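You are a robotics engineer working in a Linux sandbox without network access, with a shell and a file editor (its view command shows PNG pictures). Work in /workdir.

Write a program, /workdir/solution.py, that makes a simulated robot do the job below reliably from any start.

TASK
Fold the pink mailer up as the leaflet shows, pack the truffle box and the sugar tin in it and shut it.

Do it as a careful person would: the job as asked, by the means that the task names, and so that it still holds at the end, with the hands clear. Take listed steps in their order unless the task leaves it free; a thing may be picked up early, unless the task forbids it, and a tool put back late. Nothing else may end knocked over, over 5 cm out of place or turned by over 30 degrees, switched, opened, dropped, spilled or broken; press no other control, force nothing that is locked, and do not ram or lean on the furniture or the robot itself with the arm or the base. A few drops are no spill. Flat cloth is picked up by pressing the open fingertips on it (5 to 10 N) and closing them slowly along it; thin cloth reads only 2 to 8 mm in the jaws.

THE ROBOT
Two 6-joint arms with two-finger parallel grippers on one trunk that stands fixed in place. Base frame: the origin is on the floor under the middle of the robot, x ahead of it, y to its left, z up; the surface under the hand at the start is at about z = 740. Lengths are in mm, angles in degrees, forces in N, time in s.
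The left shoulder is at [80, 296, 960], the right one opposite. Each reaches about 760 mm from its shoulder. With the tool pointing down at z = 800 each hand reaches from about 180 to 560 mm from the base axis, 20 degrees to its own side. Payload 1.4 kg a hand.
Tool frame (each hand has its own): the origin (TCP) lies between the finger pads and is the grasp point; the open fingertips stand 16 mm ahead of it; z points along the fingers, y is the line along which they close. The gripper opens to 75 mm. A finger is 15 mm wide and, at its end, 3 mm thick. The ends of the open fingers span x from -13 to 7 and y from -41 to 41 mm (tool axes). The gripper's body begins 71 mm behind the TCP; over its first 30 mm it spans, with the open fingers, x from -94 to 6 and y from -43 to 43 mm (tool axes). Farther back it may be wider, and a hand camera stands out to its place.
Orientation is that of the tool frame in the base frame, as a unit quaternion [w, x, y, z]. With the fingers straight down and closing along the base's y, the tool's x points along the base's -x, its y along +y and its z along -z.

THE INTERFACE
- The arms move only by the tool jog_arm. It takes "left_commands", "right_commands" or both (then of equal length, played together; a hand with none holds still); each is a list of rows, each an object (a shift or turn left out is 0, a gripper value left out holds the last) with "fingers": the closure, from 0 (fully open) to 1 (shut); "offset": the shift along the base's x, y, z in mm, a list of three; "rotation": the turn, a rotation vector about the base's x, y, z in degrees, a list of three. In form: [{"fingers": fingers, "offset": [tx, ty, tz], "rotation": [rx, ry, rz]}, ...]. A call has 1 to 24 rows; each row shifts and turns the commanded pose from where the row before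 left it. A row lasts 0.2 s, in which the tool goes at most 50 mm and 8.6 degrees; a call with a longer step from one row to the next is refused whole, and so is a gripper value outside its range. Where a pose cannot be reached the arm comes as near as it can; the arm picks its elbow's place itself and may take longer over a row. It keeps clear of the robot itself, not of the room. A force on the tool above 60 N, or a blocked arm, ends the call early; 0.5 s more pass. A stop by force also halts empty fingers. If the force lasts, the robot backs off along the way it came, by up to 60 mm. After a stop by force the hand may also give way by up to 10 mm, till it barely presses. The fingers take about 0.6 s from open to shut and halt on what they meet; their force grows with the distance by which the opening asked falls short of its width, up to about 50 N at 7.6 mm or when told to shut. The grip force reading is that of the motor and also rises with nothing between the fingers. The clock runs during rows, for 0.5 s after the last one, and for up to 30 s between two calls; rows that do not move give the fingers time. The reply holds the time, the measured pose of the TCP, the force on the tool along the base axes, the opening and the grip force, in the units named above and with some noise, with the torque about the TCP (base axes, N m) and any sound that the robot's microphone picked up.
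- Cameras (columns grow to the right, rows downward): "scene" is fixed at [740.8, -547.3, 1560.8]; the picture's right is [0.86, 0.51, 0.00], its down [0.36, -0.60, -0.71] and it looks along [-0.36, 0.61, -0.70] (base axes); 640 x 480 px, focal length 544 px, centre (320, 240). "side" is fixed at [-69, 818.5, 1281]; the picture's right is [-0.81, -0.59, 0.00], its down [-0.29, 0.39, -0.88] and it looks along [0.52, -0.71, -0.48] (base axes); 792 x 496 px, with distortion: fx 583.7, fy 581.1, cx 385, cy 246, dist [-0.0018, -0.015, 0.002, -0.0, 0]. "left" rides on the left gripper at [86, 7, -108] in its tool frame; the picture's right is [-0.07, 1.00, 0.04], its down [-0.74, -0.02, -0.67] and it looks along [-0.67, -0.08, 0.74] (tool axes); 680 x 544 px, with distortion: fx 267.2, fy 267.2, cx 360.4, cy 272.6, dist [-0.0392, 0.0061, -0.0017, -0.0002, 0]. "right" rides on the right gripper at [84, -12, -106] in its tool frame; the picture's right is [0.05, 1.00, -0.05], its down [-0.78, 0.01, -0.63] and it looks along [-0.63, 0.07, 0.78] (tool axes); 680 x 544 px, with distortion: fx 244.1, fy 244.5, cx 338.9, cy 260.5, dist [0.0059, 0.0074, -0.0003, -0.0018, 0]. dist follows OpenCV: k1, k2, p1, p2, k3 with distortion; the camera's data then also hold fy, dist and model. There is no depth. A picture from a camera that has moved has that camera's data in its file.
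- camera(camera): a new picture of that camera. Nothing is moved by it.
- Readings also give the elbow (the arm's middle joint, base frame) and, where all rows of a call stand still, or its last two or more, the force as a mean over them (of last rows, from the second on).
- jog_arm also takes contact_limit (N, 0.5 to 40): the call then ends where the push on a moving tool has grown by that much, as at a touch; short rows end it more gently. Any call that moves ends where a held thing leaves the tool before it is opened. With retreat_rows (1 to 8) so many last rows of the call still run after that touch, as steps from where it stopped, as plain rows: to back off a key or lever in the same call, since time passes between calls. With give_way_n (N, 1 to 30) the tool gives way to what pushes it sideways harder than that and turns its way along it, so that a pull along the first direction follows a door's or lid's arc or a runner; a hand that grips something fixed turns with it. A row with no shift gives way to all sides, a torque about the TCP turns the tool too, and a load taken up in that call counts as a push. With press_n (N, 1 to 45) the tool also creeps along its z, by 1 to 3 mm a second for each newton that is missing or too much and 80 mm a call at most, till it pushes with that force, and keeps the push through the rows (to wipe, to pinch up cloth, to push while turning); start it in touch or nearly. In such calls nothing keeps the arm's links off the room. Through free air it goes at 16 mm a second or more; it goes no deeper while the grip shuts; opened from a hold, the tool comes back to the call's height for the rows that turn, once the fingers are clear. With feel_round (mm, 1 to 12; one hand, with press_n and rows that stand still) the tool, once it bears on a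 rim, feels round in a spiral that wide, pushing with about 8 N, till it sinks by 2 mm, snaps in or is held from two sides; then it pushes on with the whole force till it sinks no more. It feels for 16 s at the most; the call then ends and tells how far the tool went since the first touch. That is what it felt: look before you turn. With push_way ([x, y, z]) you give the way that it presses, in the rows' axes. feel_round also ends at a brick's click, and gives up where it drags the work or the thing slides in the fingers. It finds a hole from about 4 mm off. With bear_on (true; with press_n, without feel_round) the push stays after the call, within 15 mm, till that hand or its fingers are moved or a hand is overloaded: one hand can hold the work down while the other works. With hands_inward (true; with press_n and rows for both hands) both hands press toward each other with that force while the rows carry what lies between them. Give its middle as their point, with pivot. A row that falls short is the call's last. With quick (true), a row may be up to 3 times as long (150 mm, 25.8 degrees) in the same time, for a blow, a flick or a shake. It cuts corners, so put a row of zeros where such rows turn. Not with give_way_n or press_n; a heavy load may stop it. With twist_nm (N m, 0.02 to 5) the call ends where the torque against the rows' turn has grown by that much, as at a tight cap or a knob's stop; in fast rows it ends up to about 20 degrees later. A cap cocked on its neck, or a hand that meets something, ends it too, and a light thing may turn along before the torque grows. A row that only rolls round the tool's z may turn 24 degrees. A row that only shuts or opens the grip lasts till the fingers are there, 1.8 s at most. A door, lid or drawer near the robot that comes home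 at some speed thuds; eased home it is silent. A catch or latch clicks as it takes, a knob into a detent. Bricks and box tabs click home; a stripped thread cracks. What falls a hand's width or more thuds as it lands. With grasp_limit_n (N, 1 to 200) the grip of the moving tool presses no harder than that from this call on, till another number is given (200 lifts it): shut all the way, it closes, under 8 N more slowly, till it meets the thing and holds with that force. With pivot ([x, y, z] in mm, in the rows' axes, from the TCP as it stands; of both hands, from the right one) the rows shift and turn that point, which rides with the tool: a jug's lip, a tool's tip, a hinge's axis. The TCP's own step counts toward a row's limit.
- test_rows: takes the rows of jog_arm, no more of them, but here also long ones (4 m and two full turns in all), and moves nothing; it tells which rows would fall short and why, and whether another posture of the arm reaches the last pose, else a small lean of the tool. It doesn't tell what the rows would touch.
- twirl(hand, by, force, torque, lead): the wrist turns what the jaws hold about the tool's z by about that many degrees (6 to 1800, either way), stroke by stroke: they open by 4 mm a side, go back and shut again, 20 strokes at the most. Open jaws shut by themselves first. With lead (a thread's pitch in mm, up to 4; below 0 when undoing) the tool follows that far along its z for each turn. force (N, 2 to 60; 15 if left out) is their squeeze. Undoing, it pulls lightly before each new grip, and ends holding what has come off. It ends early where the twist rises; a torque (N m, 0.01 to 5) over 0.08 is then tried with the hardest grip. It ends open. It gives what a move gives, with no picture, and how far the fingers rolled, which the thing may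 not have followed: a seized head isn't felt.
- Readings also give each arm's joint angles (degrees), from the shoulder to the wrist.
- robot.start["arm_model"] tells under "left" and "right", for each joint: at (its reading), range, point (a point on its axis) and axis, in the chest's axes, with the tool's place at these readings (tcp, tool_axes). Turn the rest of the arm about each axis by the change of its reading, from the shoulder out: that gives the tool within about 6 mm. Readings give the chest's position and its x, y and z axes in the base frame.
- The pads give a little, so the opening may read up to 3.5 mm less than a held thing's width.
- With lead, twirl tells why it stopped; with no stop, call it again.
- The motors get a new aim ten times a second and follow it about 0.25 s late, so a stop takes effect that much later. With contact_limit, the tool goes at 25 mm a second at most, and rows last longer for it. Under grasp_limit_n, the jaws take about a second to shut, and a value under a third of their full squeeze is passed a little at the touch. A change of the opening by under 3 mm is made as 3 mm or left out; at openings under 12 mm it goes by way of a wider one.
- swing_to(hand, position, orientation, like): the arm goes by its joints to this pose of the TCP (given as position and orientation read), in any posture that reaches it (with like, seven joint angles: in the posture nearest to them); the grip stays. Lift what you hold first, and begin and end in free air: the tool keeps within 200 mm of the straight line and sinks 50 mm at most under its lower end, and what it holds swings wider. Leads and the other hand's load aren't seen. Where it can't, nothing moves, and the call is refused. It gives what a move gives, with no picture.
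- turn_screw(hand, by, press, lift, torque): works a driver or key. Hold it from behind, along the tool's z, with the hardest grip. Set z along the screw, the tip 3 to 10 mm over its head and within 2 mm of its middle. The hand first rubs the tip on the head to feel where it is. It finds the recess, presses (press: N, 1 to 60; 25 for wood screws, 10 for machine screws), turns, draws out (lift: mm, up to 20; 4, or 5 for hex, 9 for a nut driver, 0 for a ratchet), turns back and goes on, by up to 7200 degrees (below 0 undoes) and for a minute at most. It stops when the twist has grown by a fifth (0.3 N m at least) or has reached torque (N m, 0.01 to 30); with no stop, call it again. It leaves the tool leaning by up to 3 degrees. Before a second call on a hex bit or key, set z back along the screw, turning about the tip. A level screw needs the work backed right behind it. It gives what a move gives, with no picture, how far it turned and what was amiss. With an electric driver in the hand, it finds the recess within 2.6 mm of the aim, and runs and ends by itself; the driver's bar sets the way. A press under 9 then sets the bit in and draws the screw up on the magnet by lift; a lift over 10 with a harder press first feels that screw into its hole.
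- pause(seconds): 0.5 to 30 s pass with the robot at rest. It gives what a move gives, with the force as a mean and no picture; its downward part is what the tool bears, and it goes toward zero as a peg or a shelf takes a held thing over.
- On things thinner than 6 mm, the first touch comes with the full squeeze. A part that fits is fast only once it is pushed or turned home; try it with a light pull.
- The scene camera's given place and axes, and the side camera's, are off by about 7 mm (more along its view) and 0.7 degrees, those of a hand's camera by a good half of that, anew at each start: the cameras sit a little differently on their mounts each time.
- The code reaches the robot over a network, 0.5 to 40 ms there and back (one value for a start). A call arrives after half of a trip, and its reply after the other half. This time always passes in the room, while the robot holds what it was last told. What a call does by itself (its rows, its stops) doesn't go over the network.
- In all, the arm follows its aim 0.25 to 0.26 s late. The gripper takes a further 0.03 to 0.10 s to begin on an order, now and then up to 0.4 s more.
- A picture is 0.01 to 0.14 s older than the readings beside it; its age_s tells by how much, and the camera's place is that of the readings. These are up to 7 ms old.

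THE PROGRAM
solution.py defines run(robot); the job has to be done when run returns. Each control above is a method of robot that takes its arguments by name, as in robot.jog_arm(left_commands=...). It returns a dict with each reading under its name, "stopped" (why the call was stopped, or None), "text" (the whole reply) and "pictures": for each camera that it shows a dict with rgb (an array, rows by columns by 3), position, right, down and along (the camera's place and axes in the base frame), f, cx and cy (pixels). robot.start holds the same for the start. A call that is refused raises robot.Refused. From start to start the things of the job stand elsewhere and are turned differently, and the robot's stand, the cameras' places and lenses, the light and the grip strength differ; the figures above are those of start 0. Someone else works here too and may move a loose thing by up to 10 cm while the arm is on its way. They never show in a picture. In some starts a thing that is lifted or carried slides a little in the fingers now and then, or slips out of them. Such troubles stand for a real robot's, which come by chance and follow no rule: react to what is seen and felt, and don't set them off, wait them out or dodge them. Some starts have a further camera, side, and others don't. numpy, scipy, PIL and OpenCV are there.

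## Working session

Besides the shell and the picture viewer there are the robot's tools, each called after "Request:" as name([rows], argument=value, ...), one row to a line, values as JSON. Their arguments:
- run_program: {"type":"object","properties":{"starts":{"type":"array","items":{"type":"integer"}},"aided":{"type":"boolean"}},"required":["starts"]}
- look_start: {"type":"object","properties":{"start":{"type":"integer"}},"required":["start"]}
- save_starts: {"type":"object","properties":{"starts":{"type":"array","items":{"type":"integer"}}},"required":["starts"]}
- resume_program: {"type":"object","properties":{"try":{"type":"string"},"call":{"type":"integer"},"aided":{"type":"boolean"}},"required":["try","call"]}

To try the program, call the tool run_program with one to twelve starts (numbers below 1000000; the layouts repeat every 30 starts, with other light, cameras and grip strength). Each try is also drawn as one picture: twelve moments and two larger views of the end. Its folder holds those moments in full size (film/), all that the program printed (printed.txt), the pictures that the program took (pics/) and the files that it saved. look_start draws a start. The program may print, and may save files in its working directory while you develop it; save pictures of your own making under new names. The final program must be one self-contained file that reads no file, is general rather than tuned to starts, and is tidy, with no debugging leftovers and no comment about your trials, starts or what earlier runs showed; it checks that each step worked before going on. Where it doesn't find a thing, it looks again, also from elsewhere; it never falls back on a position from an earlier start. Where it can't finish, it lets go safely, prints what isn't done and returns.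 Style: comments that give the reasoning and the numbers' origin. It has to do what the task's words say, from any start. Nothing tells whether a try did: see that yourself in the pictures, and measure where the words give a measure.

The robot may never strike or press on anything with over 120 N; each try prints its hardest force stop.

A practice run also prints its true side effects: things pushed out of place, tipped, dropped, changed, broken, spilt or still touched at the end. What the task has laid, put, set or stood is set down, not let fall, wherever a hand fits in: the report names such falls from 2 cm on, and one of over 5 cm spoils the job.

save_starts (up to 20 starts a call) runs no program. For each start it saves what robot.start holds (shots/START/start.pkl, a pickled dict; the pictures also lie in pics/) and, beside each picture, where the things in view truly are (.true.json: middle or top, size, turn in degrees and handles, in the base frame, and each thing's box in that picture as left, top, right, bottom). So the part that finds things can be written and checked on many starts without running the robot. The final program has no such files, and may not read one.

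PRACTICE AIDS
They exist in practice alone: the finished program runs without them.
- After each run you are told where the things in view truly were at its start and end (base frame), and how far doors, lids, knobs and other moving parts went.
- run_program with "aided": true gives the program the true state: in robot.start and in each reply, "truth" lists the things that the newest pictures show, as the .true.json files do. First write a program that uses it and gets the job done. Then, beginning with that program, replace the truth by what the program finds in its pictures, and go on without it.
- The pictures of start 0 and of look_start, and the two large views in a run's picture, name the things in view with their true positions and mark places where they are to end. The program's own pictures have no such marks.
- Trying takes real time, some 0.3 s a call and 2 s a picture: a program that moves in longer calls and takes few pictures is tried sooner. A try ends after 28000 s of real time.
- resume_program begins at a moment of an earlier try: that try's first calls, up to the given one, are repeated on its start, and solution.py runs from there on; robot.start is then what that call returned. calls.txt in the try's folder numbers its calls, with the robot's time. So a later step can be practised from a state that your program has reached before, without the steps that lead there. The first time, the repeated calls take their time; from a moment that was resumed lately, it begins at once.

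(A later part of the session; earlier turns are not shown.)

```bash
cd /workdir; cat src/m_job.py; cat dev/sm.sh; cat dev/lg.sh; cat dev/ed.py
```

```text
# ------------------------------------------------------------------------------------------------
# The job.  Each step has a test, made from what was last seen, heard or felt, and the next thing to
# do is always the first step that fails its test.
# ------------------------------------------------------------------------------------------------

ATTEMPTS = 5


class Step:
    """What to do, the test for its being done, and the creases that are in doubt if it goes wrong."""

    def __init__(self, text, action, is_done, creases=()):
        self.text, self.action, self.is_done, self.creases = text, action, is_done, creases
        self.attempts = 0


def job_steps(rig):
    def fold(verb, name, wanted, least, action, arm, others=(), unless=()):
        """After two attempts the angle `least` will do.  A fold is not redone once those in `unless` are begun."""
        def is_done():
            return (rig.mailer.bend(name) >= (wanted if step.attempts < 2 else least)
                    or any(rig.mailer.bend(later) > 20 for later in unless))

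        step = Step(f"{verb} the {name}", partial(action, rig, arm), is_done, sorted([name, *others], key=INDEX.get))
        return step

    front_ears = [f"{side} front ear" for side in SIDES]
    for arm in rig.arms:
        yield fold("lift", f"{arm.side} back ear", 12, 9, lift_back_ear, arm)
        yield fold("fold", f"{arm.side} back ear", 78, 72, crease_back_ear, arm)
    yield fold("lift", "front wall", 12, 9, lift_front_wall, rig.left)
    yield fold("fold", "front wall", 85, 78, crease_front_wall, rig.right, front_ears, front_ears)
    for arm in rig.arms:
        yield fold("fold", f"{arm.side} front ear", 78, 72, crease_front_ear, arm, ["front wall"])
    for arm in rig.arms:
        yield fold("lift", f"{arm.side} inner wall", 24, 20, crease_side, arm, unless=[f"{arm.side} outer wall"])
    for arm in rig.arms:
        yield fold("raise", f"{arm.side} outer wall", 38, 34, raise_side, arm, [f"{arm.side} inner wall"])
    for arm in rig.arms[::-1]:
        yield Step(f"close the {arm.side} side", partial(close_side, rig, arm), partial(rig.latched.count, arm.side),
                   ["front wall", "back wall", f"{arm.side} outer wall", f"{arm.side} inner wall"])
    for name in (BOX, TIN):
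        yield Step(f"pack the {name}", partial(pack, rig, name), partial(rig.packed.get, name))
    for arm in rig.arms[::-1]:
        yield fold("fold", f"{arm.side} lid wing", 85, 80, crease_wing, arm, ["lid"], ["lid", "tuck flap"])
    yield fold("fold", "tuck flap", 56, 50, crease_tuck, rig.right, ["lid"], ["lid"])
    # A lid only stays more than 66 degrees shut if its flap is inside.
    yield fold("tuck in", "lid", 66, 66, tuck_in, rig.right, ["tuck flap"])
    last = Step("press the lid shut", partial(press_lid, rig, rig.right),
                lambda: rig.mailer.angles["lid"] > 80 and rig.felt_lid > (89 if last.attempts < 2 else 86), ["lid"])
    yield last


def withdraw(rig, arm):
    """Stops pushing, opens the jaws unless they carry a good, and backs away from the card."""
    if arm.way_out:
        return let_go(rig, arm)
    here = Aim(place(arm.pose, TIP), arm.pose[:3, :3], arm.told_gap)
    free = here.but(gap=max(here.gap, min(arm.gap + 24, OPEN)))
    ways = (length * unit(up * EZ - here.axes[:, 2]) for length in (90, 50, 20, 0) for up in (0.8, 0, 3))
    away = choose(map(free.but, ways), lambda aim: [arm.shape_at(aim)[2]])
    near = rig.mailer.distance(arm.shape_at(here)[0][:FINGERS]).min() < 20 or here.point[2] < rig.table + 25
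    rig.move(arm, here, *([free, free, away] if near else []), speed=15, **({} if arm.load else {"grasp_limit_n": 200}))


def recover(rig, creases):
    """Frees the hands after a mishap and finds out how things stand."""
    for arm in rig.arms:
        if arm.load and not is_held(arm):
            rig.dropped[arm.load.name], arm.load = arm.load.carried(arm.pose), None
    clear_hands(rig)
    relocate(rig, creases)
    for good in list(rig.dropped.values()):
        find_dropped(rig, good)
        del rig.dropped[good.name]


def persist(action, *arguments):
    """Tries an action a few times, and passes on the last trouble."""
    for left in range(2, -1, -1):
        try:
            return action(*arguments)
        except Trouble as trouble:
            if not left:
                raise
            print(f"Trying again: {trouble}.")


def do_job(rig, job):
    persist(survey, rig)
    unsettled = False
    while step := next((step for step in job if not step.is_done()), None):
        if step.attempts == ATTEMPTS:
            raise Trouble(f"{ATTEMPTS} attempts to {step.text} have failed")
        rig.attempt, step.attempts = step.attempts, step.attempts + 1
        try:
            # A tray that could not be brought back to its place is worked on where it is.
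            unsettled = rig.mailer.angles["lid"] < 20 and not (unsettled and rig.latched)
            if unsettled:
                settle(rig)
                unsettled = False
            step.action()
        except Trouble as trouble:
            print(f"Could not {step.text}: {trouble}.")
            persist(recover, rig, step.creases)


def clear_hands(rig):
    for arm in sorted(rig.arms, key=lambda arm: len(arm.way_out)):
        withdraw(rig, arm)
    for arm in rig.arms:
        if arm.load:
            set_down(rig, arm, arm.taken_at)
    rig.park(*rig.arms)


def run(robot):
    rig = Rig(robot)
    job = list(job_steps(rig))
    try:
        do_job(rig, job)
        print("The mailer is folded, packed and shut.")
    except (Trouble, robot.Refused) as trouble:
        undone = [step.text for step in job if not (rig.mailer and step.is_done())]
        print(f"Giving up: {trouble}. Not done: {', '.join(undone)}.")
    try:
        if rig.mailer:
            persist(clear_hands, rig)
    except (Trouble, robot.Refused) as trouble:
        print(f"The hands could not be taken clear: {trouble}.")
#!/bin/bash
# sm.sh RUN : troubles and last truth of each try
for r in /workdir/runs/$1*; do echo "-- ${r##*/} $(tail -1 $r/cks.txt)"; awk '/^==/{s=$0} /TROUBLE|^moved/{print s,"|",$0} /^== .* [1-9]$/{print}' $r/log.txt | cut -c1-170 | head -${2:-8}; grep TRUE $r/log.txt | tail -1 | cut -c1-150; done
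#!/bin/bash
# lg.sh RUN FROM [TO] : log between two patterns, lid angles only
awk -v a="$2" -v b="${3:-zzzz}" '$0~a{p=1} p&&$0~b{exit} p' /workdir/runs/$1*/log.txt | sed -E "s/ (${HIDE:-fw|bw|[lr][fb]e|[lr]ow|[lr]wt|[lr]iw})=-?[0-9]+//g" | grep -v "^ ('\| room [0-9]\| travel" | cut -c1-150
def sub(f,*pairs):
    import glob
    f=glob.glob('/workdir/src/%s*'%f)[0] if '/' not in f else f; s=open(f).read()
    for a,b in zip(pairs[::2],pairs[1::2]):
        if isinstance(a,tuple):
            i=s.index(a[0]); j=s.index(a[1],i) if a[1] else len(s); s=s[:i]+b+s[j:]
        else:
            assert s.count(a)==1,(s.count(a),a); s=s.replace(a,b)
    open(f,'w').write(s)
```

Request:
run_program(starts=[0,8,2,10,11,12], aided=true)

```text
start 0: the program ran to its end; ended at 1018 s after 562 calls; force stops 0; side effects: none; picture: runs/112_start0/film.png
truly, at the start (base frame, mm): pink mailer middle [398.0, 102.0, 742.0], turned -152.0 degrees; truffle box middle [396.0, 504.0, 751.0], turned -9.0 degrees; pink mailer inside top [399.0, 98.0, 743.0], turned -152.0 degrees; sugar tin middle [481.0, -221.0, 749.0], turned 160.0 degrees; pink mailer front wall middle [355.0, 183.0, 742.0], turned to 0.0 degrees (shut 90.0, open 0.0); pink mailer right front ear middle [252.0, 128.0, 742.0], turned to -0.0 degrees (shut 90.0, open 0.0); pink mailer left front ear middle [458.0, 237.0, 742.0], turned to -0.0 degrees (shut 90.0, open 0.0); battery middle [398.0, -325.0, 755.0], turned -138.0 degrees; battery middle [370.0, -294.0, 755.0], turned -138.0 degrees; battery rest middle [384.0, -310.0, 748.0], turned -138.0 degrees; pink mailer right outer wall middle [285.0, 43.0, 742.0], turned to -0.0 degrees (shut 90.0, open 0.0); pink mailer left outer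 wall middle [510.0, 161.0, 742.0], turned to -0.0 degrees (shut 90.0, open 0.0); pink mailer right wall top middle [253.0, 25.0, 742.0], turned to -0.0 degrees (shut 90.0, open 0.0); pink mailer left wall top middle [543.0, 178.0, 742.0], turned to 0.0 degrees (shut 90.0, open 0.0); pink mailer right inner wall middle [221.0, 9.0, 742.0], turned to -0.0 degrees (shut 90.0, open 0.0); pink mailer back wall middle [441.0, 20.0, 742.0], turned to -0.0 degrees (shut 90.0, open 0.0)
truly, at the end (base frame, mm): pink mailer middle [424.0, -4.0, 742.0], turned -92.0 degrees; truffle box middle [456.0, 2.0, 754.0], turned -92.0 degrees; pink mailer inside top [428.0, -4.0, 743.0], turned -92.0 degrees; sugar tin middle [402.0, -15.0, 752.0], turned 164.0 degrees; battery middle [370.0, -294.0, 755.0], turned -138.0 degrees; battery middle [398.0, -325.0, 755.0], turned -138.0 degrees; battery rest middle [384.0, -310.0, 748.0], turned -138.0 degrees; white globe middle [555.0, -281.0, 766.0], turned 17.0 degrees; pink mailer left wall top middle [427.0, 87.0, 808.0], turned to 93.3 degrees (shut 90.0, open 0.0); white globe middle [573.0, -340.0, 766.0], turned 17.0 degrees; pink mailer right wall top middle [420.0, -94.0, 809.0], turned to 91.4 degrees (shut 90.0, open 0.0); pink mailer left front ear middle [394.0, 88.0, 774.0], turned to 89.5 degrees (shut 90.0, open 0.0); pink mailer left outer wall middle [427.0, 90.0, 775.0], turned to 89.6 degrees (shut 90.0, open 0.0); pink mailer right front ear middle [387.0, -92.0, 774.0], turned to 89.5 degrees (shut 90.0, open 0.0); pink mailer left inner wall middle [427.0, 83.0, 775.0], turned to 86.0 degrees (shut 90.0, open 0.0); pink mailer right outer wall middle [420.0, -97.0, 775.0], turned to 89.6 degrees (shut 90.0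, open 0.0)
truly, parts that move: pink mailer front wall turns from 90 (shut) to 0 (open) degrees: 0 at the start, 0 to 160.9 on the way, 89.3 at the end; pink mailer right front ear turns from 90 (shut) to 0 (open) degrees: -0 at the start, -77.2 to 149.6 on the way, 89.5 at the end; pink mailer left front ear turns from 90 (shut) to 0 (open) degrees: -0 at the start, -77.2 to 149.3 on the way, 89.5 at the end; pink mailer right outer wall turns from 90 (shut) to 0 (open) degrees: -0 at the start, -0 to 90.5 on the way, 89.6 at the end; pink mailer left outer wall turns from 90 (shut) to 0 (open) degrees: -0 at the start, -0 to 90.5 on the way, 89.6 at the end; pink mailer right wall top turns from 90 (shut) to 0 (open) degrees: -0 at the start, -0 to 94.3 on the way, 91.4 at the end; pink mailer left wall top turns from 90 (shut) to 0 (open) degrees: 0 at the start, 0 to 94.9 on the way, 93.3 at the end; pink mailer right inner wall turns from 90 (shut) to 0 (open) degrees: -0 at the start, -0 to 141.1 on the way, 87.9 at the end
The mailer is folded, packed and shut.

start 8: the program ran to its end; ended at 1285 s after 715 calls; force stops 0; side effects: none; picture: runs/112_start8/film.png
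truly, at the start (base frame, mm): pink mailer middle [457.0, 134.0, 751.0], turned -134.0 degrees; truffle box middle [577.0, 418.0, 761.0], turned 91.0 degrees; pink mailer inside top [460.0, 131.0, 753.0], turned -134.0 degrees; sugar tin middle [398.0, -199.0, 760.0], turned 113.0 degrees; pink mailer right inner wall middle [317.0, -9.0, 751.0], turned to 0.0 degrees (shut 90.0, open 0.0); pink mailer right wall top middle [342.0, 17.0, 751.0], turned to 0.0 degrees (shut 90.0, open 0.0); pink mailer right outer wall middle [368.0, 43.0, 751.0], turned to -0.0 degrees (shut 90.0, open 0.0); pink mailer right front ear middle [311.0, 115.0, 751.0], turned to -0.0 degrees (shut 90.0, open 0.0); pink mailer right back ear middle [441.0, -13.0, 751.0], turned to 0.0 degrees (shut 90.0, open 0.0); copper post middle [355.0, 534.0, 781.0], turned 32.0 degrees; copper post middle [319.0, 635.0, 781.0], turned -12.0 degrees; pink mailer front wall middle [391.0, 198.0, 751.0], turned to 0.0 degrees (shut 90.0, open 0.0); pink mailer right lid wing middle [513.0, -71.0, 751.0], turned to 0.0 degrees (shut 90.0, open 0.0); copper post middle [383.0, 684.0, 781.0], turned 12.0 degrees; pink mailer back wall middle [523.0, 69.0, 751.0], turned to -0.0 degrees (shut 90.0, open 0.0); copper post middle [346.0, 745.0, 781.0], turned -11.0 degrees
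truly, at the end (base frame, mm): pink mailer middle [410.0, 0.0, 751.0], turned -83.0 degrees; truffle box middle [445.0, 1.0, 764.0], turned -84.0 degrees; pink mailer inside top [414.0, 0.0, 753.0], turned -83.0 degrees; sugar tin middle [400.0, -19.0, 763.0], turned 117.0 degrees; battery middle [308.0, -368.0, 765.0], turned -119.0 degrees; battery middle [343.0, -387.0, 765.0], turned -119.0 degrees; battery rest middle [325.0, -378.0, 757.0], turned -119.0 degrees; white globe middle [447.0, -357.0, 775.0], turned 28.0 degrees; white globe middle [475.0, -409.0, 775.0], turned 28.0 degrees; white globe middle [499.0, -329.0, 775.0], turned 28.0 degrees; globe holder middle [487.0, -369.0, 756.0], turned -62.0 degrees; copper post middle [355.0, 534.0, 781.0], turned 32.0 degrees; white globe middle [527.0, -381.0, 775.0], turned 28.0 degrees; pink mailer left wall top middle [400.0, 89.0, 818.0], turned to 93.8 degrees (shut 90.0, open 0.0); pink mailer left lid wing middle [397.0, 79.0, 830.0], turned to 94.2 degrees (shut 90.0, open 0.0); pink mailer left outer wall middle [399.0, 93.0, 785.0], turned to 89.6 degrees (shut 90.0, open 0.0)
truly, parts that move: pink mailer right inner wall turns from 90 (shut) to 0 (open) degrees: 0 at the start, 0 to 125.9 on the way, 85.8 at the end; pink mailer right wall top turns from 90 (shut) to 0 (open) degrees: 0 at the start, 0 to 94.9 on the way, 93.6 at the end; pink mailer right outer wall turns from 90 (shut) to 0 (open) degrees: -0 at the start, -0.1 to 90.4 on the way, 89.6 at the end; pink mailer right front ear turns from 90 (shut) to 0 (open) degrees: -0 at the start, -77 to 148.5 on the way, 89.5 at the end; pink mailer right back ear turns from 90 (shut) to 0 (open) degrees: 0 at the start, 0 to 156.6 on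 the way, 89.5 at the end; pink mailer front wall turns from 90 (shut) to 0 (open) degrees: 0 at the start, 0 to 160.8 on the way, 90.7 at the end; pink mailer right lid wing turns from 90 (shut) to 0 (open) degrees: 0 at the start, 0 to 160.7 on the way, 94.8 at the end; pink mailer back wall turns from 90 (shut) to 0 (open) degrees: -0 at the start, -2.2 to 92.3 on the way, 91 at the end
not done: fold the tuck flap l=3 tf=36
not done: fold the tuck flap l=2 tf=35
not done: fold the tuck flap l=3 tf=37
Could not tuck in the lid: no free way for the right arm.
Could not tuck in the lid: no free way for the right arm.
Could not tuck in the lid: the lid does not go down.
Could not tuck in the lid: the hands find no room.
not done: tuck in the lid l=57 tf=90
Giving up: 5 attempts to tuck in the lid have failed. Not done: tuck in the lid, press the lid shut.

start 2: the program ran to its end; ended at 1027 s after 581 calls; force stops 0; side effects: none; picture: runs/112_start2/film.png
truly, at the start (base frame, mm): pink mailer middle [419.0, 180.0, 744.0], turned -77.0 degrees; truffle box middle [478.0, 496.0, 753.0], turned -2.0 degrees; pink mailer inside top [423.0, 181.0, 745.0], turned -77.0 degrees; sugar tin middle [639.0, -12.0, 752.0], turned 31.0 degrees; battery middle [407.0, -342.0, 757.0], turned -131.0 degrees; battery middle [437.0, -368.0, 757.0], turned -131.0 degrees; battery rest middle [422.0, -355.0, 750.0], turned -131.0 degrees; copper post middle [315.0, 537.0, 773.0], turned 53.0 degrees; copper post middle [307.0, 606.0, 773.0], turned 22.0 degrees; white globe middle [515.0, -338.0, 767.0], turned -54.0 degrees; copper post middle [304.0, 693.0, 773.0], turned 24.0 degrees; white globe middle [549.0, -386.0, 767.0], turned -54.0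 degrees; white globe middle [562.0, -304.0, 767.0], turned -54.0 degrees; globe holder middle [556.0, -345.0, 748.0], turned -144.0 degrees; white globe middle [597.0, -352.0, 767.0], turned -54.0 degrees; pink mailer left inner wall middle [376.0, 375.0, 744.0], turned to -0.0 degrees (shut 90.0, open 0.0)
truly, at the end (base frame, mm): pink mailer middle [415.0, -8.0, 744.0], turned -93.0 degrees; truffle box middle [449.0, -9.0, 756.0], turned -94.0 degrees; pink mailer inside top [419.0, -8.0, 745.0], turned -93.0 degrees; sugar tin middle [399.0, -22.0, 755.0], turned 50.0 degrees; battery middle [407.0, -342.0, 757.0], turned -131.0 degrees; battery middle [437.0, -368.0, 757.0], turned -131.0 degrees; battery rest middle [422.0, -355.0, 750.0], turned -131.0 degrees; white globe middle [515.0, -338.0, 767.0], turned -54.0 degrees; copper post middle [315.0, 537.0, 773.0], turned 53.0 degrees; white globe middle [549.0, -386.0, 767.0], turned -54.0 degrees; pink mailer right wall top middle [409.0, -98.0, 811.0], turned to 93.7 degrees (shut 90.0, open 0.0); pink mailer left wall top middle [420.0, 82.0, 811.0], turned to 93.8 degrees (shut 90.0, open 0.0); white globe middle [562.0, -304.0, 767.0], turned -54.0 degrees; pink mailer right front ear middle [376.0, -96.0, 776.0], turned to 89.5 degrees (shut 90.0, open 0.0); pink mailer right outer wall middle [409.0, -102.0, 778.0], turned to 89.6 degrees (shut 90.0, open 0.0); globe holder middle [556.0, -345.0, 748.0], turned -144.0 degrees
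truly, parts that move: pink mailer left inner wall turns from 90 (shut) to 0 (open) degrees: -0 at the start, -0 to 122.9 on the way, 85.6 at the end; pink mailer left wall top turns from 90 (shut) to 0 (open) degrees: -0 at the start, -0 to 94.9 on the way, 93.8 at the end; pink mailer left outer wall turns from 90 (shut) to 0 (open) degrees: -0 at the start, -1.6 to 90.5 on the way, 89.6 at the end; pink mailer left front ear turns from 90 (shut) to 0 (open) degrees: -0 at the start, -76.6 to 149.3 on the way, 89.5 at the end; pink mailer left back ear turns from 90 (shut) to 0 (open) degrees: 0 at the start, 0 to 153.7 on the way, 89.5 at the end; pink mailer front wall turns from 90 (shut) to 0 (open) degrees: 0 at the start, 0 to 160.7 on the way, 89.4 at the end; pink mailer right outer wall turns from 90 (shut) to 0 (open) degrees: -0 at the start, -0 to 90.5 on the way, 89.6 at the end; pink mailer back wall turns from 90 (shut) to 0 (open) degrees: -0 at the start, -2.7 to 91.1 on the way, 90.8 at the end
not done: fold the tuck flap l=-2 tf=51
The mailer is folded, packed and shut.

start 10: the program ran to its end; ended at 1072 s after 615 calls; force stops 0; side effects: none; picture: runs/112_start10/film.png
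truly, at the start (base frame, mm): pink mailer middle [388.0, 170.0, 739.0], turned -84.0 degrees; truffle box middle [535.0, 441.0, 747.0], turned -115.0 degrees; pink mailer inside top [392.0, 171.0, 740.0], turned -84.0 degrees; sugar tin middle [396.0, -201.0, 747.0], turned -57.0 degrees; copper post middle [195.0, 621.0, 768.0], turned 13.0 degrees; copper post middle [171.0, 581.0, 768.0], turned 64.0 degrees; copper post middle [210.0, 696.0, 768.0], turned 10.0 degrees; pink mailer right front ear middle [309.0, 46.0, 739.0], turned to -0.0 degrees (shut 90.0, open 0.0); pink mailer right wall top middle [404.0, 7.0, 739.0], turned to 0.0 degrees (shut 90.0, open 0.0); pink mailer right inner wall middle [408.0, -29.0, 739.0], turned to 0.0 degrees (shut 90.0, open 0.0); pink mailer right outer wall middle [400.0, 44.0, 739.0], turned to -0.0 degrees (shut 90.0, open 0.0); copper post middle [218.0, 763.0, 768.0], turned -12.0 degrees; pink mailer front wall middle [296.0, 161.0, 739.0], turned to 0.0 degrees (shut 90.0, open 0.0); napkin holder middle [398.0, 725.0, 752.0], turned -89.0 degrees; pink mailer right back ear middle [490.0, 64.0, 739.0], turned to -0.0 degrees (shut 90.0, open 0.0); pink mailer left inner wall middle [368.0, 370.0, 739.0], turned to -0.0 degrees (shut 90.0, open 0.0)
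truly, at the end (base frame, mm): pink mailer middle [422.0, -8.0, 739.0], turned -93.0 degrees; truffle box middle [456.0, -12.0, 750.0], turned 88.0 degrees; sugar tin middle [406.0, -22.0, 750.0], turned -51.0 degrees; battery middle [456.0, -418.0, 752.0], turned -101.0 degrees; battery rest middle [476.0, -422.0, 745.0], turned -101.0 degrees; battery middle [497.0, -426.0, 752.0], turned -101.0 degrees; pink mailer right wall top middle [417.0, -98.0, 806.0], turned to 93.6 degrees (shut 90.0, open 0.0); pink mailer left wall top middle [426.0, 82.0, 806.0], turned to 93.3 degrees (shut 90.0, open 0.0); pink mailer left front ear middle [393.0, 84.0, 771.0], turned to 89.5 degrees (shut 90.0, open 0.0); pink mailer right outer wall middle [417.0, -101.0, 772.0], turned to 89.6 degrees (shut 90.0, open 0.0); white globe middle [588.0, -314.0, 763.0], turned 23.0 degrees; pink mailer left outer wall middle [426.0, 86.0, 772.0], turned to 89.6 degrees (shut 90.0, open 0.0); pink mailer right inner wall middle [418.0, -94.0, 772.0], turned to 85.8 degrees (shut 90.0, open 0.0); pink mailer right lid wing middle [419.0, -87.0, 779.0], turned to 96.3 degrees (shut 90.0, open 0.0); pink mailer left inner wall middle [426.0, 79.0, 772.0], turned to 86.1 degrees (shut 90.0, open 0.0); pink mailer left lid wing middle [427.0, 71.0, 779.0], turned to 98.3 degrees (shut 90.0, open 0.0)
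truly, parts that move: pink mailer right front ear turns from 90 (shut) to 0 (open) degrees: -0 at the start, -77.1 to 149.7 on the way, 89.5 at the end; pink mailer right wall top turns from 90 (shut) to 0 (open) degrees: 0 at the start, 0 to 94.9 on the way, 93.6 at the end; pink mailer right inner wall turns from 90 (shut) to 0 (open) degrees: 0 at the start, 0 to 124.3 on the way, 85.8 at the end; pink mailer right outer wall turns from 90 (shut) to 0 (open) degrees: -0 at the start, -0 to 90.4 on the way, 89.6 at the end; pink mailer front wall turns from 90 (shut) to 0 (open) degrees: 0 at the start, 0 to 160.9 on the way, 89.4 at the end; pink mailer right back ear turns from 90 (shut) to 0 (open) degrees: -0 at the start, -0 to 163.7 on the way, 89.5 at the end; pink mailer left inner wall turns from 90 (shut) to 0 (open) degrees: -0 at the start, -0 to 122.3 on the way, 86.1 at the end; pink mailer left wall top turns from 90 (shut) to 0 (open) degrees: -0 at the start, -0 to 94.7 on the way, 93.3 at the end
Could not pack the sugar tin: the left hand has slipped off.
not done: fold the tuck flap l=3 tf=49
The mailer is folded, packed and shut.

start 11: the program ran to its end; ended at 1043 s after 605 calls; force stops 0; side effects: none; picture: runs/112_start11/film.png
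truly, at the start (base frame, mm): pink mailer middle [529.0, 84.0, 746.0], turned 108.0 degrees; truffle box middle [642.0, 374.0, 755.0], turned 49.0 degrees; pink mailer inside top [525.0, 83.0, 748.0], turned 108.0 degrees; sugar tin middle [501.0, -196.0, 755.0], turned -176.0 degrees; pink mailer tuck flap middle [272.0, 0.0, 746.0], turned to -0.0 degrees (shut 90.0, open 0.0); pink mailer left lid wing middle [387.0, -75.0, 746.0], turned to 0.0 degrees (shut 90.0, open 0.0); pink mailer lid middle [354.0, 27.0, 746.0], turned to -0.0 degrees (shut 90.0, open 0.0); copper post middle [339.0, 523.0, 776.0], turned -15.0 degrees; copper post middle [302.0, 638.0, 776.0], turned 20.0 degrees; pink mailer right lid wing middle [321.0, 128.0, 746.0], turned to 0.0 degrees (shut 90.0, open 0.0); pink mailer back wall middle [441.0, 55.0, 746.0], turned to -0.0 degrees (shut 90.0, open 0.0); pink mailer left back ear middle [478.0, -55.0, 746.0], turned to 0.0 degrees (shut 90.0, open 0.0); copper post middle [340.0, 664.0, 776.0], turned -28.0 degrees; pink mailer right back ear middle [406.0, 166.0, 746.0], turned to 0.0 degrees (shut 90.0, open 0.0); pink mailer left outer wall middle [568.0, -37.0, 746.0], turned to -0.0 degrees (shut 90.0, open 0.0); copper post middle [358.0, 754.0, 776.0], turned 18.0 degrees
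truly, at the end (base frame, mm): pink mailer middle [411.0, 9.0, 746.0], turned -89.0 degrees; truffle box middle [443.0, 10.0, 758.0], turned -89.0 degrees; pink mailer inside top [415.0, 9.0, 748.0], turned -89.0 degrees; sugar tin middle [391.0, -11.0, 758.0], turned 155.0 degrees; battery middle [373.0, -390.0, 759.0], turned -69.0 degrees; battery middle [337.0, -403.0, 759.0], turned -69.0 degrees; battery rest middle [355.0, -397.0, 752.0], turned -69.0 degrees; white globe middle [480.0, -351.0, 769.0], turned 45.0 degrees; white globe middle [521.0, -311.0, 769.0], turned 45.0 degrees; copper post middle [339.0, 523.0, 776.0], turned -15.0 degrees; white globe middle [520.0, -392.0, 769.0], turned 45.0 degrees; globe holder middle [520.0, -351.0, 750.0], turned -45.0 degrees; white globe middle [561.0, -352.0, 769.0], turned 45.0 degrees; pink mailer right wall top middle [413.0, -81.0, 813.0], turned to 91.2 degrees (shut 90.0, open 0.0); pink mailer left wall top middle [409.0, 99.0, 813.0], turned to 93.6 degrees (shut 90.0, open 0.0); pink mailer right front ear middle [380.0, -82.0, 779.0], turned to 89.5 degrees (shut 90.0, open 0.0)
truly, parts that move: pink mailer tuck flap turns from 90 (shut) to 0 (open) degrees: -0 at the start, -0 to 128.5 on the way, 88.2 at the end; pink mailer left lid wing turns from 90 (shut) to 0 (open) degrees: 0 at the start, 0 to 159.5 on the way, 94.1 at the end; pink mailer lid turns from 90 (shut) to 0 (open) degrees: -0 at the start, -5.3 to 91.4 on the way, 91.4 at the end; pink mailer right lid wing turns from 90 (shut) to 0 (open) degrees: 0 at the start, 0 to 160.5 on the way, 94.8 at the end; pink mailer back wall turns from 90 (shut) to 0 (open) degrees: -0 at the start, -2 to 91.1 on the way, 90.9 at the end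; pink mailer left back ear turns from 90 (shut) to 0 (open) degrees: 0 at the start, 0 to 149.4 on the way, 89.5 at the end; pink mailer right back ear turns from 90 (shut) to 0 (open) degrees: 0 at the start, 0 to 160.5 on the way, 89.5 at the end; pink mailer left outer wall turns from 90 (shut) to 0 (open) degrees: -0 at the start, -0.3 to 90.5 on the way, 89.6 at the end
not done: fold the tuck flap l=1 tf=49
The mailer is folded, packed and shut.

start 12: the program ran to its end; ended at 269 s after 141 calls; force stops 0; side effects: none; picture: runs/112_start12/film.png
truly, at the start (base frame, mm): pink mailer middle [448.0, 84.0, 736.0], turned -155.0 degrees; truffle box middle [331.0, 350.0, 745.0], turned -98.0 degrees; pink mailer inside top [450.0, 80.0, 737.0], turned -155.0 degrees; sugar tin middle [456.0, -245.0, 744.0], turned -103.0 degrees; pink mailer right back ear middle [380.0, -47.0, 736.0], turned to -0.0 degrees (shut 90.0, open 0.0); pink mailer right wall top middle [299.0, 16.0, 736.0], turned to -0.0 degrees (shut 90.0, open 0.0); pink mailer right inner wall middle [266.0, 0.0, 736.0], turned to -0.0 degrees (shut 90.0, open 0.0); pink mailer right outer wall middle [333.0, 31.0, 736.0], turned to -0.0 degrees (shut 90.0, open 0.0); pink mailer right lid wing middle [428.0, -128.0, 736.0], turned to 0.0 degrees (shut 90.0, open 0.0); pink mailer right front ear middle [304.0, 118.0, 736.0], turned to -0.0 degrees (shut 90.0, open 0.0); pink mailer back wall middle [487.0, 0.0, 736.0], turned to -0.0 degrees (shut 90.0, open 0.0); pink mailer front wall middle [409.0, 168.0, 736.0], turned to 0.0 degrees (shut 90.0, open 0.0); pink mailer lid middle [525.0, -83.0, 736.0], turned to -0.0 degrees (shut 90.0, open 0.0);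 pink mailer tuck flap middle [561.0, -162.0, 736.0], turned to -0.0 degrees (shut 90.0, open 0.0); pink mailer left front ear middle [516.0, 215.0, 736.0], turned to -0.0 degrees (shut 90.0, open 0.0); pink mailer left back ear middle [592.0, 50.0, 736.0], turned to 0.0 degrees (shut 90.0, open 0.0)
truly, at the end (base frame, mm): pink mailer middle [448.0, 84.0, 736.0], turned -155.0 degrees; truffle box middle [331.0, 350.0, 745.0], turned -98.0 degrees; pink mailer inside top [450.0, 80.0, 737.0], turned -155.0 degrees; sugar tin middle [423.0, -306.0, 744.0], turned -103.0 degrees; copper post middle [355.0, 447.0, 765.0], turned -23.0 degrees; copper post middle [321.0, 496.0, 765.0], turned 4.0 degrees; copper post middle [337.0, 543.0, 765.0], turned -21.0 degrees; battery middle [421.0, -505.0, 749.0], turned -63.0 degrees; battery middle [386.0, -522.0, 749.0], turned -63.0 degrees; battery rest middle [403.0, -513.0, 742.0], turned -63.0 degrees; pink mailer front wall middle [409.0, 168.0, 736.0], turned to 0.0 degrees (shut 90.0, open 0.0); pink mailer right lid wing middle [428.0, -128.0, 736.0], turned to 0.0 degrees (shut 90.0, open 0.0); pink mailer right front ear middle [304.0, 118.0, 736.0], turned to -0.0 degrees (shut 90.0, open 0.0); copper post middle [326.0, 606.0, 765.0], turned -25.0 degrees; pink mailer left front ear middle [516.0, 215.0, 736.0], turned to -0.0 degrees (shut 90.0, open 0.0); napkin holder middle [524.0, 514.0, 749.0], turned -89.0 degrees
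truly, parts that move: pink mailer right back ear turns from 90 (shut) to 0 (open) degrees: -0 at the start, -0 to -0 on the way, 0 at the end; pink mailer right wall top turns from 90 (shut) to 0 (open) degrees: -0 at the start, -0 to -0 on the way, -0 at the end; pink mailer right inner wall turns from 90 (shut) to 0 (open) degrees: -0 at the start, -0 to -0 on the way, -0 at the end; pink mailer right outer wall turns from 90 (shut) to 0 (open) degrees: -0 at the start, -0 to -0 on the way, 0 at the end; pink mailer right lid wing turns from 90 (shut) to 0 (open) degrees: 0 at the start, 0 to 0 on the way, 0 at the end; pink mailer right front ear turns from 90 (shut) to 0 (open) degrees: -0 at the start, -0 to -0 on the way, -0 at the end; pink mailer back wall turns from 90 (shut) to 0 (open) degrees: -0 at the start, -0 to -0 on the way, 0 at the end; pink mailer front wall turns from 90 (shut) to 0 (open) degrees: 0 at the start, 0 to 0 on the way, 0 at the end
Could not lift the left back ear: the hands find no room.
Could not lift the left back ear: the hands find no room.
Could not lift the left back ear: the hands find no room.
Could not lift the left back ear: the hands find no room.
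Could not lift the left back ear: the hands find no room.
Giving up: 5 attempts to lift the left back ear have failed. Not done: lift the left back ear, fold the left back ear, lift the right back ear, fold the right back ear, lift the front wall, fold the front wall, fold the left front ear, fold the right front ear, lift the left inner wall, lift the right inner wall, raise the left outer wall, raise the right outer wall, close the right side, close the left side, pack the truffle box, pack the sugar tin, fold the right lid wing, fold the left lid wing, fold the tuck flap, tuck in the lid, press the lid shut.
```

```bash
cd /workdir; dev/sm.sh 112; grep -H felt runs/112*/log.txt; cat src/a_*.py src/b_*.py | head -300
```

```text
-- 112_start0 til 558 1006
 #558 TRUE [424, -4, 742] -92 fw=89 l=91 tf=88 lfe=90 lbe=90 low=90 lwt=93 liw=86 llw=98 rfe=90 rwt=91 rlw=98
-- 112_start10 til 611 1060
== pack the sugar tin 0 | TROUBLE the left hand has slipped off go run do_job act pack set_up
== pack the sugar tin 1
== fold the tuck flap 1
 #611 TRUE [422, -8, 739] -93 fw=89 l=92 tf=88 lfe=90 low=90 lwt=93 liw=86 llw=98 rfe=90 row=90 rwt=94 riw=86 rlw=96
-- 112_start11 til 601 1032
== fold the tuck flap 1
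 #601 TRUE [411, 9, 746] -89 fw=89 l=91 tf=88 lfe=90 lbe=90 low=90 lwt=94 liw=86 llw=94 rfe=90 rwt=91 rlw=95
-- 112_start12 cal 64 116
 | TROUBLE the hands find no room go run do_job settle drag_to choose
 | TROUBLE the hands find no room go run do_job settle drag_to choose
 | TROUBLE the hands find no room go run do_job settle drag_to choose
 | TROUBLE the hands find no room go run do_job settle drag_to choose
 | TROUBLE the hands find no room go run do_job settle drag_to choose
 | TROUBLE 5 attempts to lift the left back ear have failed <module> run main go run do_job
-- 112_start2 til 577 1015
 | TROUBLE the hands find no room run do_job settle set_aside pick_up choose
== fold the tuck flap 1
 #577 TRUE [415, -8, 744] -93 fw=89 l=91 tf=89 lfe=90 low=90 lwt=94 liw=86 llw=94 rfe=90 rwt=94 riw=86 rlw=94
-- 112_start8 til4 711 1274
== fold the tuck flap 1
== fold the tuck flap 2
== fold the tuck flap 3
== tuck in the lid 0 | TROUBLE no free way for the right arm do_job act tuck_in set_up bring travel
== tuck in the lid 1
== tuck in the lid 1 | TROUBLE no free way for the right arm do_job act tuck_in set_up bring travel
== tuck in the lid 2
== tuck in the lid 2 | TROUBLE the lid does not go down go run do_job act tuck_in press_home
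 #711 TRUE [410, 0, 751] -83 fw=91 bw=91 l=55 tf=48 low=90 lwt=94 liw=86 llw=94 rfe=90 row=90 rwt=94 riw=86 rlw=95
runs/112_start0/log.txt:felt 91.8995867889203
runs/112_start10/log.txt:felt 91.98434234578751
runs/112_start11/log.txt:felt 91.6025685207697
runs/112_start2/log.txt:felt 92.07428156560357
runs/112_start8/log.txt:felt 90.42656053898487
"""Fold the pink mailer, pack the truffle box and the sugar tin, and shut it."""
import itertools
import math
import re
from functools import partial

import cv2
import numpy as np
from scipy.ndimage import map_coordinates
from scipy.optimize import least_squares
from scipy.spatial.distance import cdist
from scipy.spatial.transform import Rotation

# ------------------------------------------------------------------------------------------------
# Geometry.  Millimetres, degrees and newtons throughout; a pose is a 4 x 4 matrix.
# ------------------------------------------------------------------------------------------------


class Trouble(Exception):
    """A step did not work out.  The text says what was seen or felt."""


def vec(*values):
    return np.array(values, float)


EX, EY, EZ = np.eye(3)
norm = np.linalg.norm


def unit(v):
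    return np.asarray(v, float) / norm(v)


def sin(angle):
    return math.sin(math.radians(angle))


def cos(angle):
    return math.cos(math.radians(angle))


def wrap(angle):
    return (angle + 180) % 360 - 180


def heading(v):
    return math.degrees(math.atan2(v[1], v[0]))


def rot_x(a):
    return vec([1, 0, 0], [0, cos(a), -sin(a)], [0, sin(a), cos(a)])


def rot_y(a):
    return vec([cos(a), 0, sin(a)], [0, 1, 0], [-sin(a), 0, cos(a)])


def rot_z(a):
    return vec([cos(a), -sin(a), 0], [sin(a), cos(a), 0], [0, 0, 1])


def rot(rotvec):
    return cv2.Rodrigues(np.radians(np.asarray(rotvec, float)))[0]


def rotvec_of(axes):
    return Rotation.from_matrix(axes).as_rotvec(degrees=True)


def pose_of(axes, origin):
    pose = np.eye(4)
    pose[:3, :3], pose[:3, 3] = axes, origin
    return pose


def inverse(pose):
    return pose_of(pose[:3, :3].T, -pose[:3, :3].T @ pose[:3, 3])


def place(pose, points):
    return np.asarray(points, float) @ pose[:3, :3].T + pose[:3, 3]


def motion(change, about):
    """The rigid motion that turns by change[3:] about a point and shifts by change[:3]."""
    turn = rot(change[3:])
    return pose_of(turn, about - turn @ about + change[:3])


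def change_between(first, second):
    return np.r_[second[:3, 3] - first[:3, 3], rotvec_of(second[:3, :3] @ first[:3, :3].T)]


def steps(first, last, size):
    """Evenly spaced values from first to last, at most `size` apart."""
    return np.linspace(first, last, int(math.ceil(np.abs(np.subtract(last, first)).max() / size)) + 1)


# ------------------------------------------------------------------------------------------------
# The arm's chain.  Link lengths and ranges are those of robot.start["arm_model"], written with one
# sign convention for both arms; the ranges are 2 degrees short of the stops.
# ------------------------------------------------------------------------------------------------

SIDES = {"left": -1, "right": 1}
JOINT_LOW = vec(-148, -88, 2, -88, -88, -118)
JOINT_HIGH = vec(148, 118, 175, 88, 88, 118)
UPPER_ARM, FOREARM, WRIST_LINK = 264.0, vec(245, 0, 60), 74.0
TCP_FROM_WRIST = vec(166.3, 0, -44)
TOOL_IN_FLANGE = vec([0, 0, 1], [0, 1, 0], [-1, 0, 0])


def arm_root(side):
    return vec(60, -300 * SIDES[side], 960)


def link_poses(side, q):
    """Poses of upper arm, forearm, wrist link, flange and tool."""
    axes = rot_z(q[0])
    upper = pose_of(axes @ rot_y(q[1]), arm_root(side) + 20 * axes[:, 0])
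    fore = upper @ pose_of(rot_y(q[2] - 90), UPPER_ARM * EZ)
    wrist = fore @ pose_of(rot_y(q[3]), FOREARM)
    flange = wrist @ pose_of(rot_z(q[4]) @ rot_x(q[5]), WRIST_LINK * EX)
    return upper, fore, wrist, flange, flange @ pose_of(TOOL_IN_FLANGE, TCP_FROM_WRIST)


def tool_pose(side, q):
    return link_poses(side, q)[-1]


def solve_joints(side, pose):
    """Joint angles for a tool pose, and the room left to the nearest limit (below 0: out of reach)."""
    flange = pose[:3, :3] @ TOOL_IN_FLANGE.T
    wrist = pose[:3, 3] - flange @ TCP_FROM_WRIST - arm_root(side)
    swing = heading(wrist)
    local = rot_z(-swing) @ flange
    pitch = math.atan2(-local[2, 0], local[0, 0])
    out = math.hypot(wrist[0], wrist[1]) - 20 - WRIST_LINK * math.cos(pitch)
    up = wrist[2] + WRIST_LINK * math.sin(pitch)
    fore, span = math.hypot(FOREARM[0], FOREARM[2]), math.hypot(out, up)
    bend = math.acos(max(-1, min(1, (span ** 2 - UPPER_ARM ** 2 - fore ** 2) / (2 * UPPER_ARM * fore))))
    shoulder = math.atan2(out, up) - math.atan2(fore * math.sin(bend), UPPER_ARM + fore * math.cos(bend))
    elbow = bend + math.atan2(FOREARM[2], FOREARM[0])
    q = np.degrees([math.radians(swing), shoulder, elbow, pitch - shoulder - elbow + math.pi / 2,
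                    math.asin(max(-1, min(1, local[1, 0]))), math.atan2(-local[1, 2], local[1, 1])])
    return q, min((q - JOINT_LOW).min(), (JOINT_HIGH - q).min(), (UPPER_ARM + fore - span) / 2)


def levers(side, q, at):
    """Torque on each joint (N m) for 1 N along each base axis at a point of the tool: 6 x 3."""
    upper, fore, wrist, flange, tool = link_poses(side, q)
    axes = vec(EZ, upper[:3, 1], upper[:3, 1], upper[:3, 1], wrist[:3, 2], flange[:3, 0])
    pivots = vec(arm_root(side), upper[:3, 3], fore[:3, 3], wrist[:3, 3], flange[:3, 3], flange[:3, 3])
    return np.cross(axes, place(tool, at) - pivots) / 1000


# ------------------------------------------------------------------------------------------------
# The mailer.  Its frame lies in the middle of the base panel, half way through the card: x to the
# right, y toward the lid.  The outline is measured from pictures of the flat blank.
# ------------------------------------------------------------------------------------------------

HALF_CARD = 1.5
WALL_Y, LID_Y, TUCK_Y, TUCK_END = 59.0, 126.2, 240.8, 301.0
EAR_X, EAR_END, WING_X, WING_END = 90.0, 146.0, 82.0, 141.0
WALL_HEIGHT, ROLLED_WALL = 68.5, 9.4
OUTER_X, TOP_X, INNER_X, INNER_END = 93.3, 160.2, 167.1, 233.0


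class Panel:
    """A convex piece of the blank, in the flat blank's coordinates.  Its first side is its crease;
    `sides` marks each side as a cut edge (c), a fold (f) or of no use to the cameras (-)."""

    def __init__(self, name, parent, corners, sides, mirror=(1, 1)):
        self.name, self.parent, self.sides = name, parent, sides
        self.corners = np.c_[vec(*corners) * mirror, np.zeros(len(corners))]
        along = np.roll(self.corners, -1, 0) - self.corners
        outward = np.cross(along, EZ) / norm(along, axis=1)[:, None]
        self.outward = outward * np.sign(outward[0] @ (self.corners[0] - self.corners.mean(0)))
        self.limits = (self.outward * self.corners).sum(1)
        self.axis, self.away = np.cross(EZ, self.outward[0]), -self.outward[0]
        self.length, self.crease_length = np.ptp(self.corners @ self.away), norm(along[0])

    def spot(self, radius, across):
        """The point of the outer face that lies `radius` from the crease, at `across` along it."""
        return self.away * (self.corners[0] @ self.away + radius) + np.abs(self.axis) * across - HALF_CARD * EZ

    def beyond(self, points):
        """How far points of the flat blank lie outside this panel's outline."""
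        return (points @ self.outward.T - self.limits).max(-1)


def cut_panels():
    def strip(half_width, near, far):
        return [(-half_width, near), (half_width, near), (half_width, far), (-half_width, far)]

    def side_strip(near, far, near_half, far_half):
        return [(near, -near_half), (near, near_half), (far, far_half), (far, -far_half)]

    ear = [(EAR_X, 124), (EAR_X, 61.5), (143, 61.5), (EAR_END, 66), (EAR_END, 108), (121, 122)]
    wing = [(WING_X, 234), (WING_X, 127), (100, 133), (115, 144), (130, 160.5), (WING_END, 177.5), (WING_END, 213)]
    tuck = [(-78, TUCK_Y), (78, TUCK_Y), (78, 281), (72, 295), (56, TUCK_END),
            (-56, TUCK_END), (-72, 295), (-78, 281)]
    panels = [Panel("base", None, strip(OUTER_X, -WALL_Y, WALL_Y), "ffff"),
              Panel("front wall", "base", strip(EAR_X, -WALL_Y, -125.5), "ffcf"),
              Panel("back wall", "base", strip(EAR_X, WALL_Y, LID_Y), "ffff"),
              Panel("lid", "back wall", strip(WING_X, LID_Y, TUCK_Y), "ffff"),
              Panel("tuck flap", "lid", tuck, "fc--c--c")]
    for side, sign in SIDES.items():
        panels += [
            Panel(f"{side} front ear", "front wall", ear, "fc-ccc", (sign, -1)),
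            Panel(f"{side} back ear", "back wall", ear, "fc-ccc", (sign, 1)),
            Panel(f"{side} outer wall", "base", side_strip(OUTER_X, TOP_X, 60.4, 60.4), "fcfc", (sign, 1)),
            Panel(f"{side} wall top", f"{side} outer wall", side_strip(TOP_X, INNER_X, 58, 56), "f-f-", (sign, 1)),
            Panel(f"{side} inner wall", f"{side} wall top", side_strip(INNER_X, INNER_END, 56, 53), "fccc", (sign, 1)),
            Panel(f"{side} lid wing", "lid", wing, "fcccccc", (sign, 1))]
    return panels


PANELS = cut_panels()
PANEL = {panel.name: panel for panel in PANELS}
INDEX = {panel.name: i for i, panel in enumerate(PANELS)}
# Each panel's own plane, and those through its sides (repeated up to eight).
PLANES = np.array([[(0, 0, 1, 0), *np.resize(np.c_[panel.outward, -panel.limits], (8, 4))] for panel in PANELS])


def hangs_on(name, crease):
    return name is not None and (name == crease or hangs_on(PANEL[name].parent, crease))


class Mailer:
    """Where the mailer is and how far each crease is folded."""

    def __init__(self, pose, angles=None):
        self.pose = pose
        self.angles = {panel.name: 0.0 for panel in PANELS[1:]} | (angles or {})
        self.frames = [pose]
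        for panel in PANELS[1:]:
            fold = motion(np.r_[0, 0, 0, panel.axis * self.angles[panel.name]], panel.corners[0])
            self.frames.append(self.frames[INDEX[panel.parent]] @ fold)
        self.planes = PLANES @ np.linalg.inv(self.frames)
        self.axes, self.middle = pose[:3, :3], pose[:3, 3]

    def folded(self, angles):
        return Mailer(self.pose, self.angles | angles)

    def bend(self, name):
        """A crease's angle.  The two creases of a wall's narrow top count as one."""
        return self.angles[name] + (self.angles[PANEL[name].parent] if "inner" in name else 0)

    def bent(self, name, angle):
        top = np.interp(angle, (0, 35, 100, 180), (0, 3, 30, 90))
        return self.folded({PANEL[name].parent: top, name: angle - top} if "inner" in name else {name: angle})

    def moved(self, pose):
        return Mailer(pose, self.angles)

    def frame(self, name):
        """Takes a point of the flat blank to where it is now on that panel."""
        return self.frames[INDEX[name]]

    def point(self, x, y, z, on="base"):
        return place(self.frame(on), (x, y, z))

    def way(self, x, y, z, on="base"):
        return self.frame(on)[:3, :3] @ vec(x, y, z)

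    def angle_to(self, name, point):
        """The angle at which a flap would reach this point."""
        panel = PANEL[name]
        offset = place(inverse(self.frame(panel.parent)), point) - panel.corners[0]
        return heading((offset @ panel.away, offset[2]))

    def lying(self):
        """The panels that lie flat on the table."""
        return [panel.name for panel, frame in zip(PANELS, self.frames) if frame[2, 2] > cos(3)]

    def first_hit(self, eye, rays):
        """For rays from one point: the panel that each meets first (-1: none) and at what multiple of it."""
        nearest, which = np.full(len(rays), np.inf), np.full(len(rays), -1)
        for i, (panel, frame) in enumerate(zip(PANELS, self.frames)):
            start, way = (eye - frame[:3, 3]) @ frame[:3, :3], rays @ frame[:3, :3]
            reach = (math.copysign(HALF_CARD, start[2]) - start[2]) / (way[:, 2] + 1e-12)
            hit = (reach > 0) & (reach < nearest) & (panel.beyond(start + way * reach[:, None]) < 0.3)
            nearest[hit], which[hit] = reach[hit], i
        return which, nearest

    def distance(self, points, skip=()):
        """Distance from each point to the card, leaving out the named panels."""
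        keep = [i for i, panel in enumerate(PANELS) if panel.name not in skip]
        offsets = self.planes[keep] @ np.c_[points, np.ones(len(points))].T
        return np.hypot(offsets[:, 1:].max(1, initial=0), offsets[:, 0]).min(0, initial=1e4) - HALF_CARD
```

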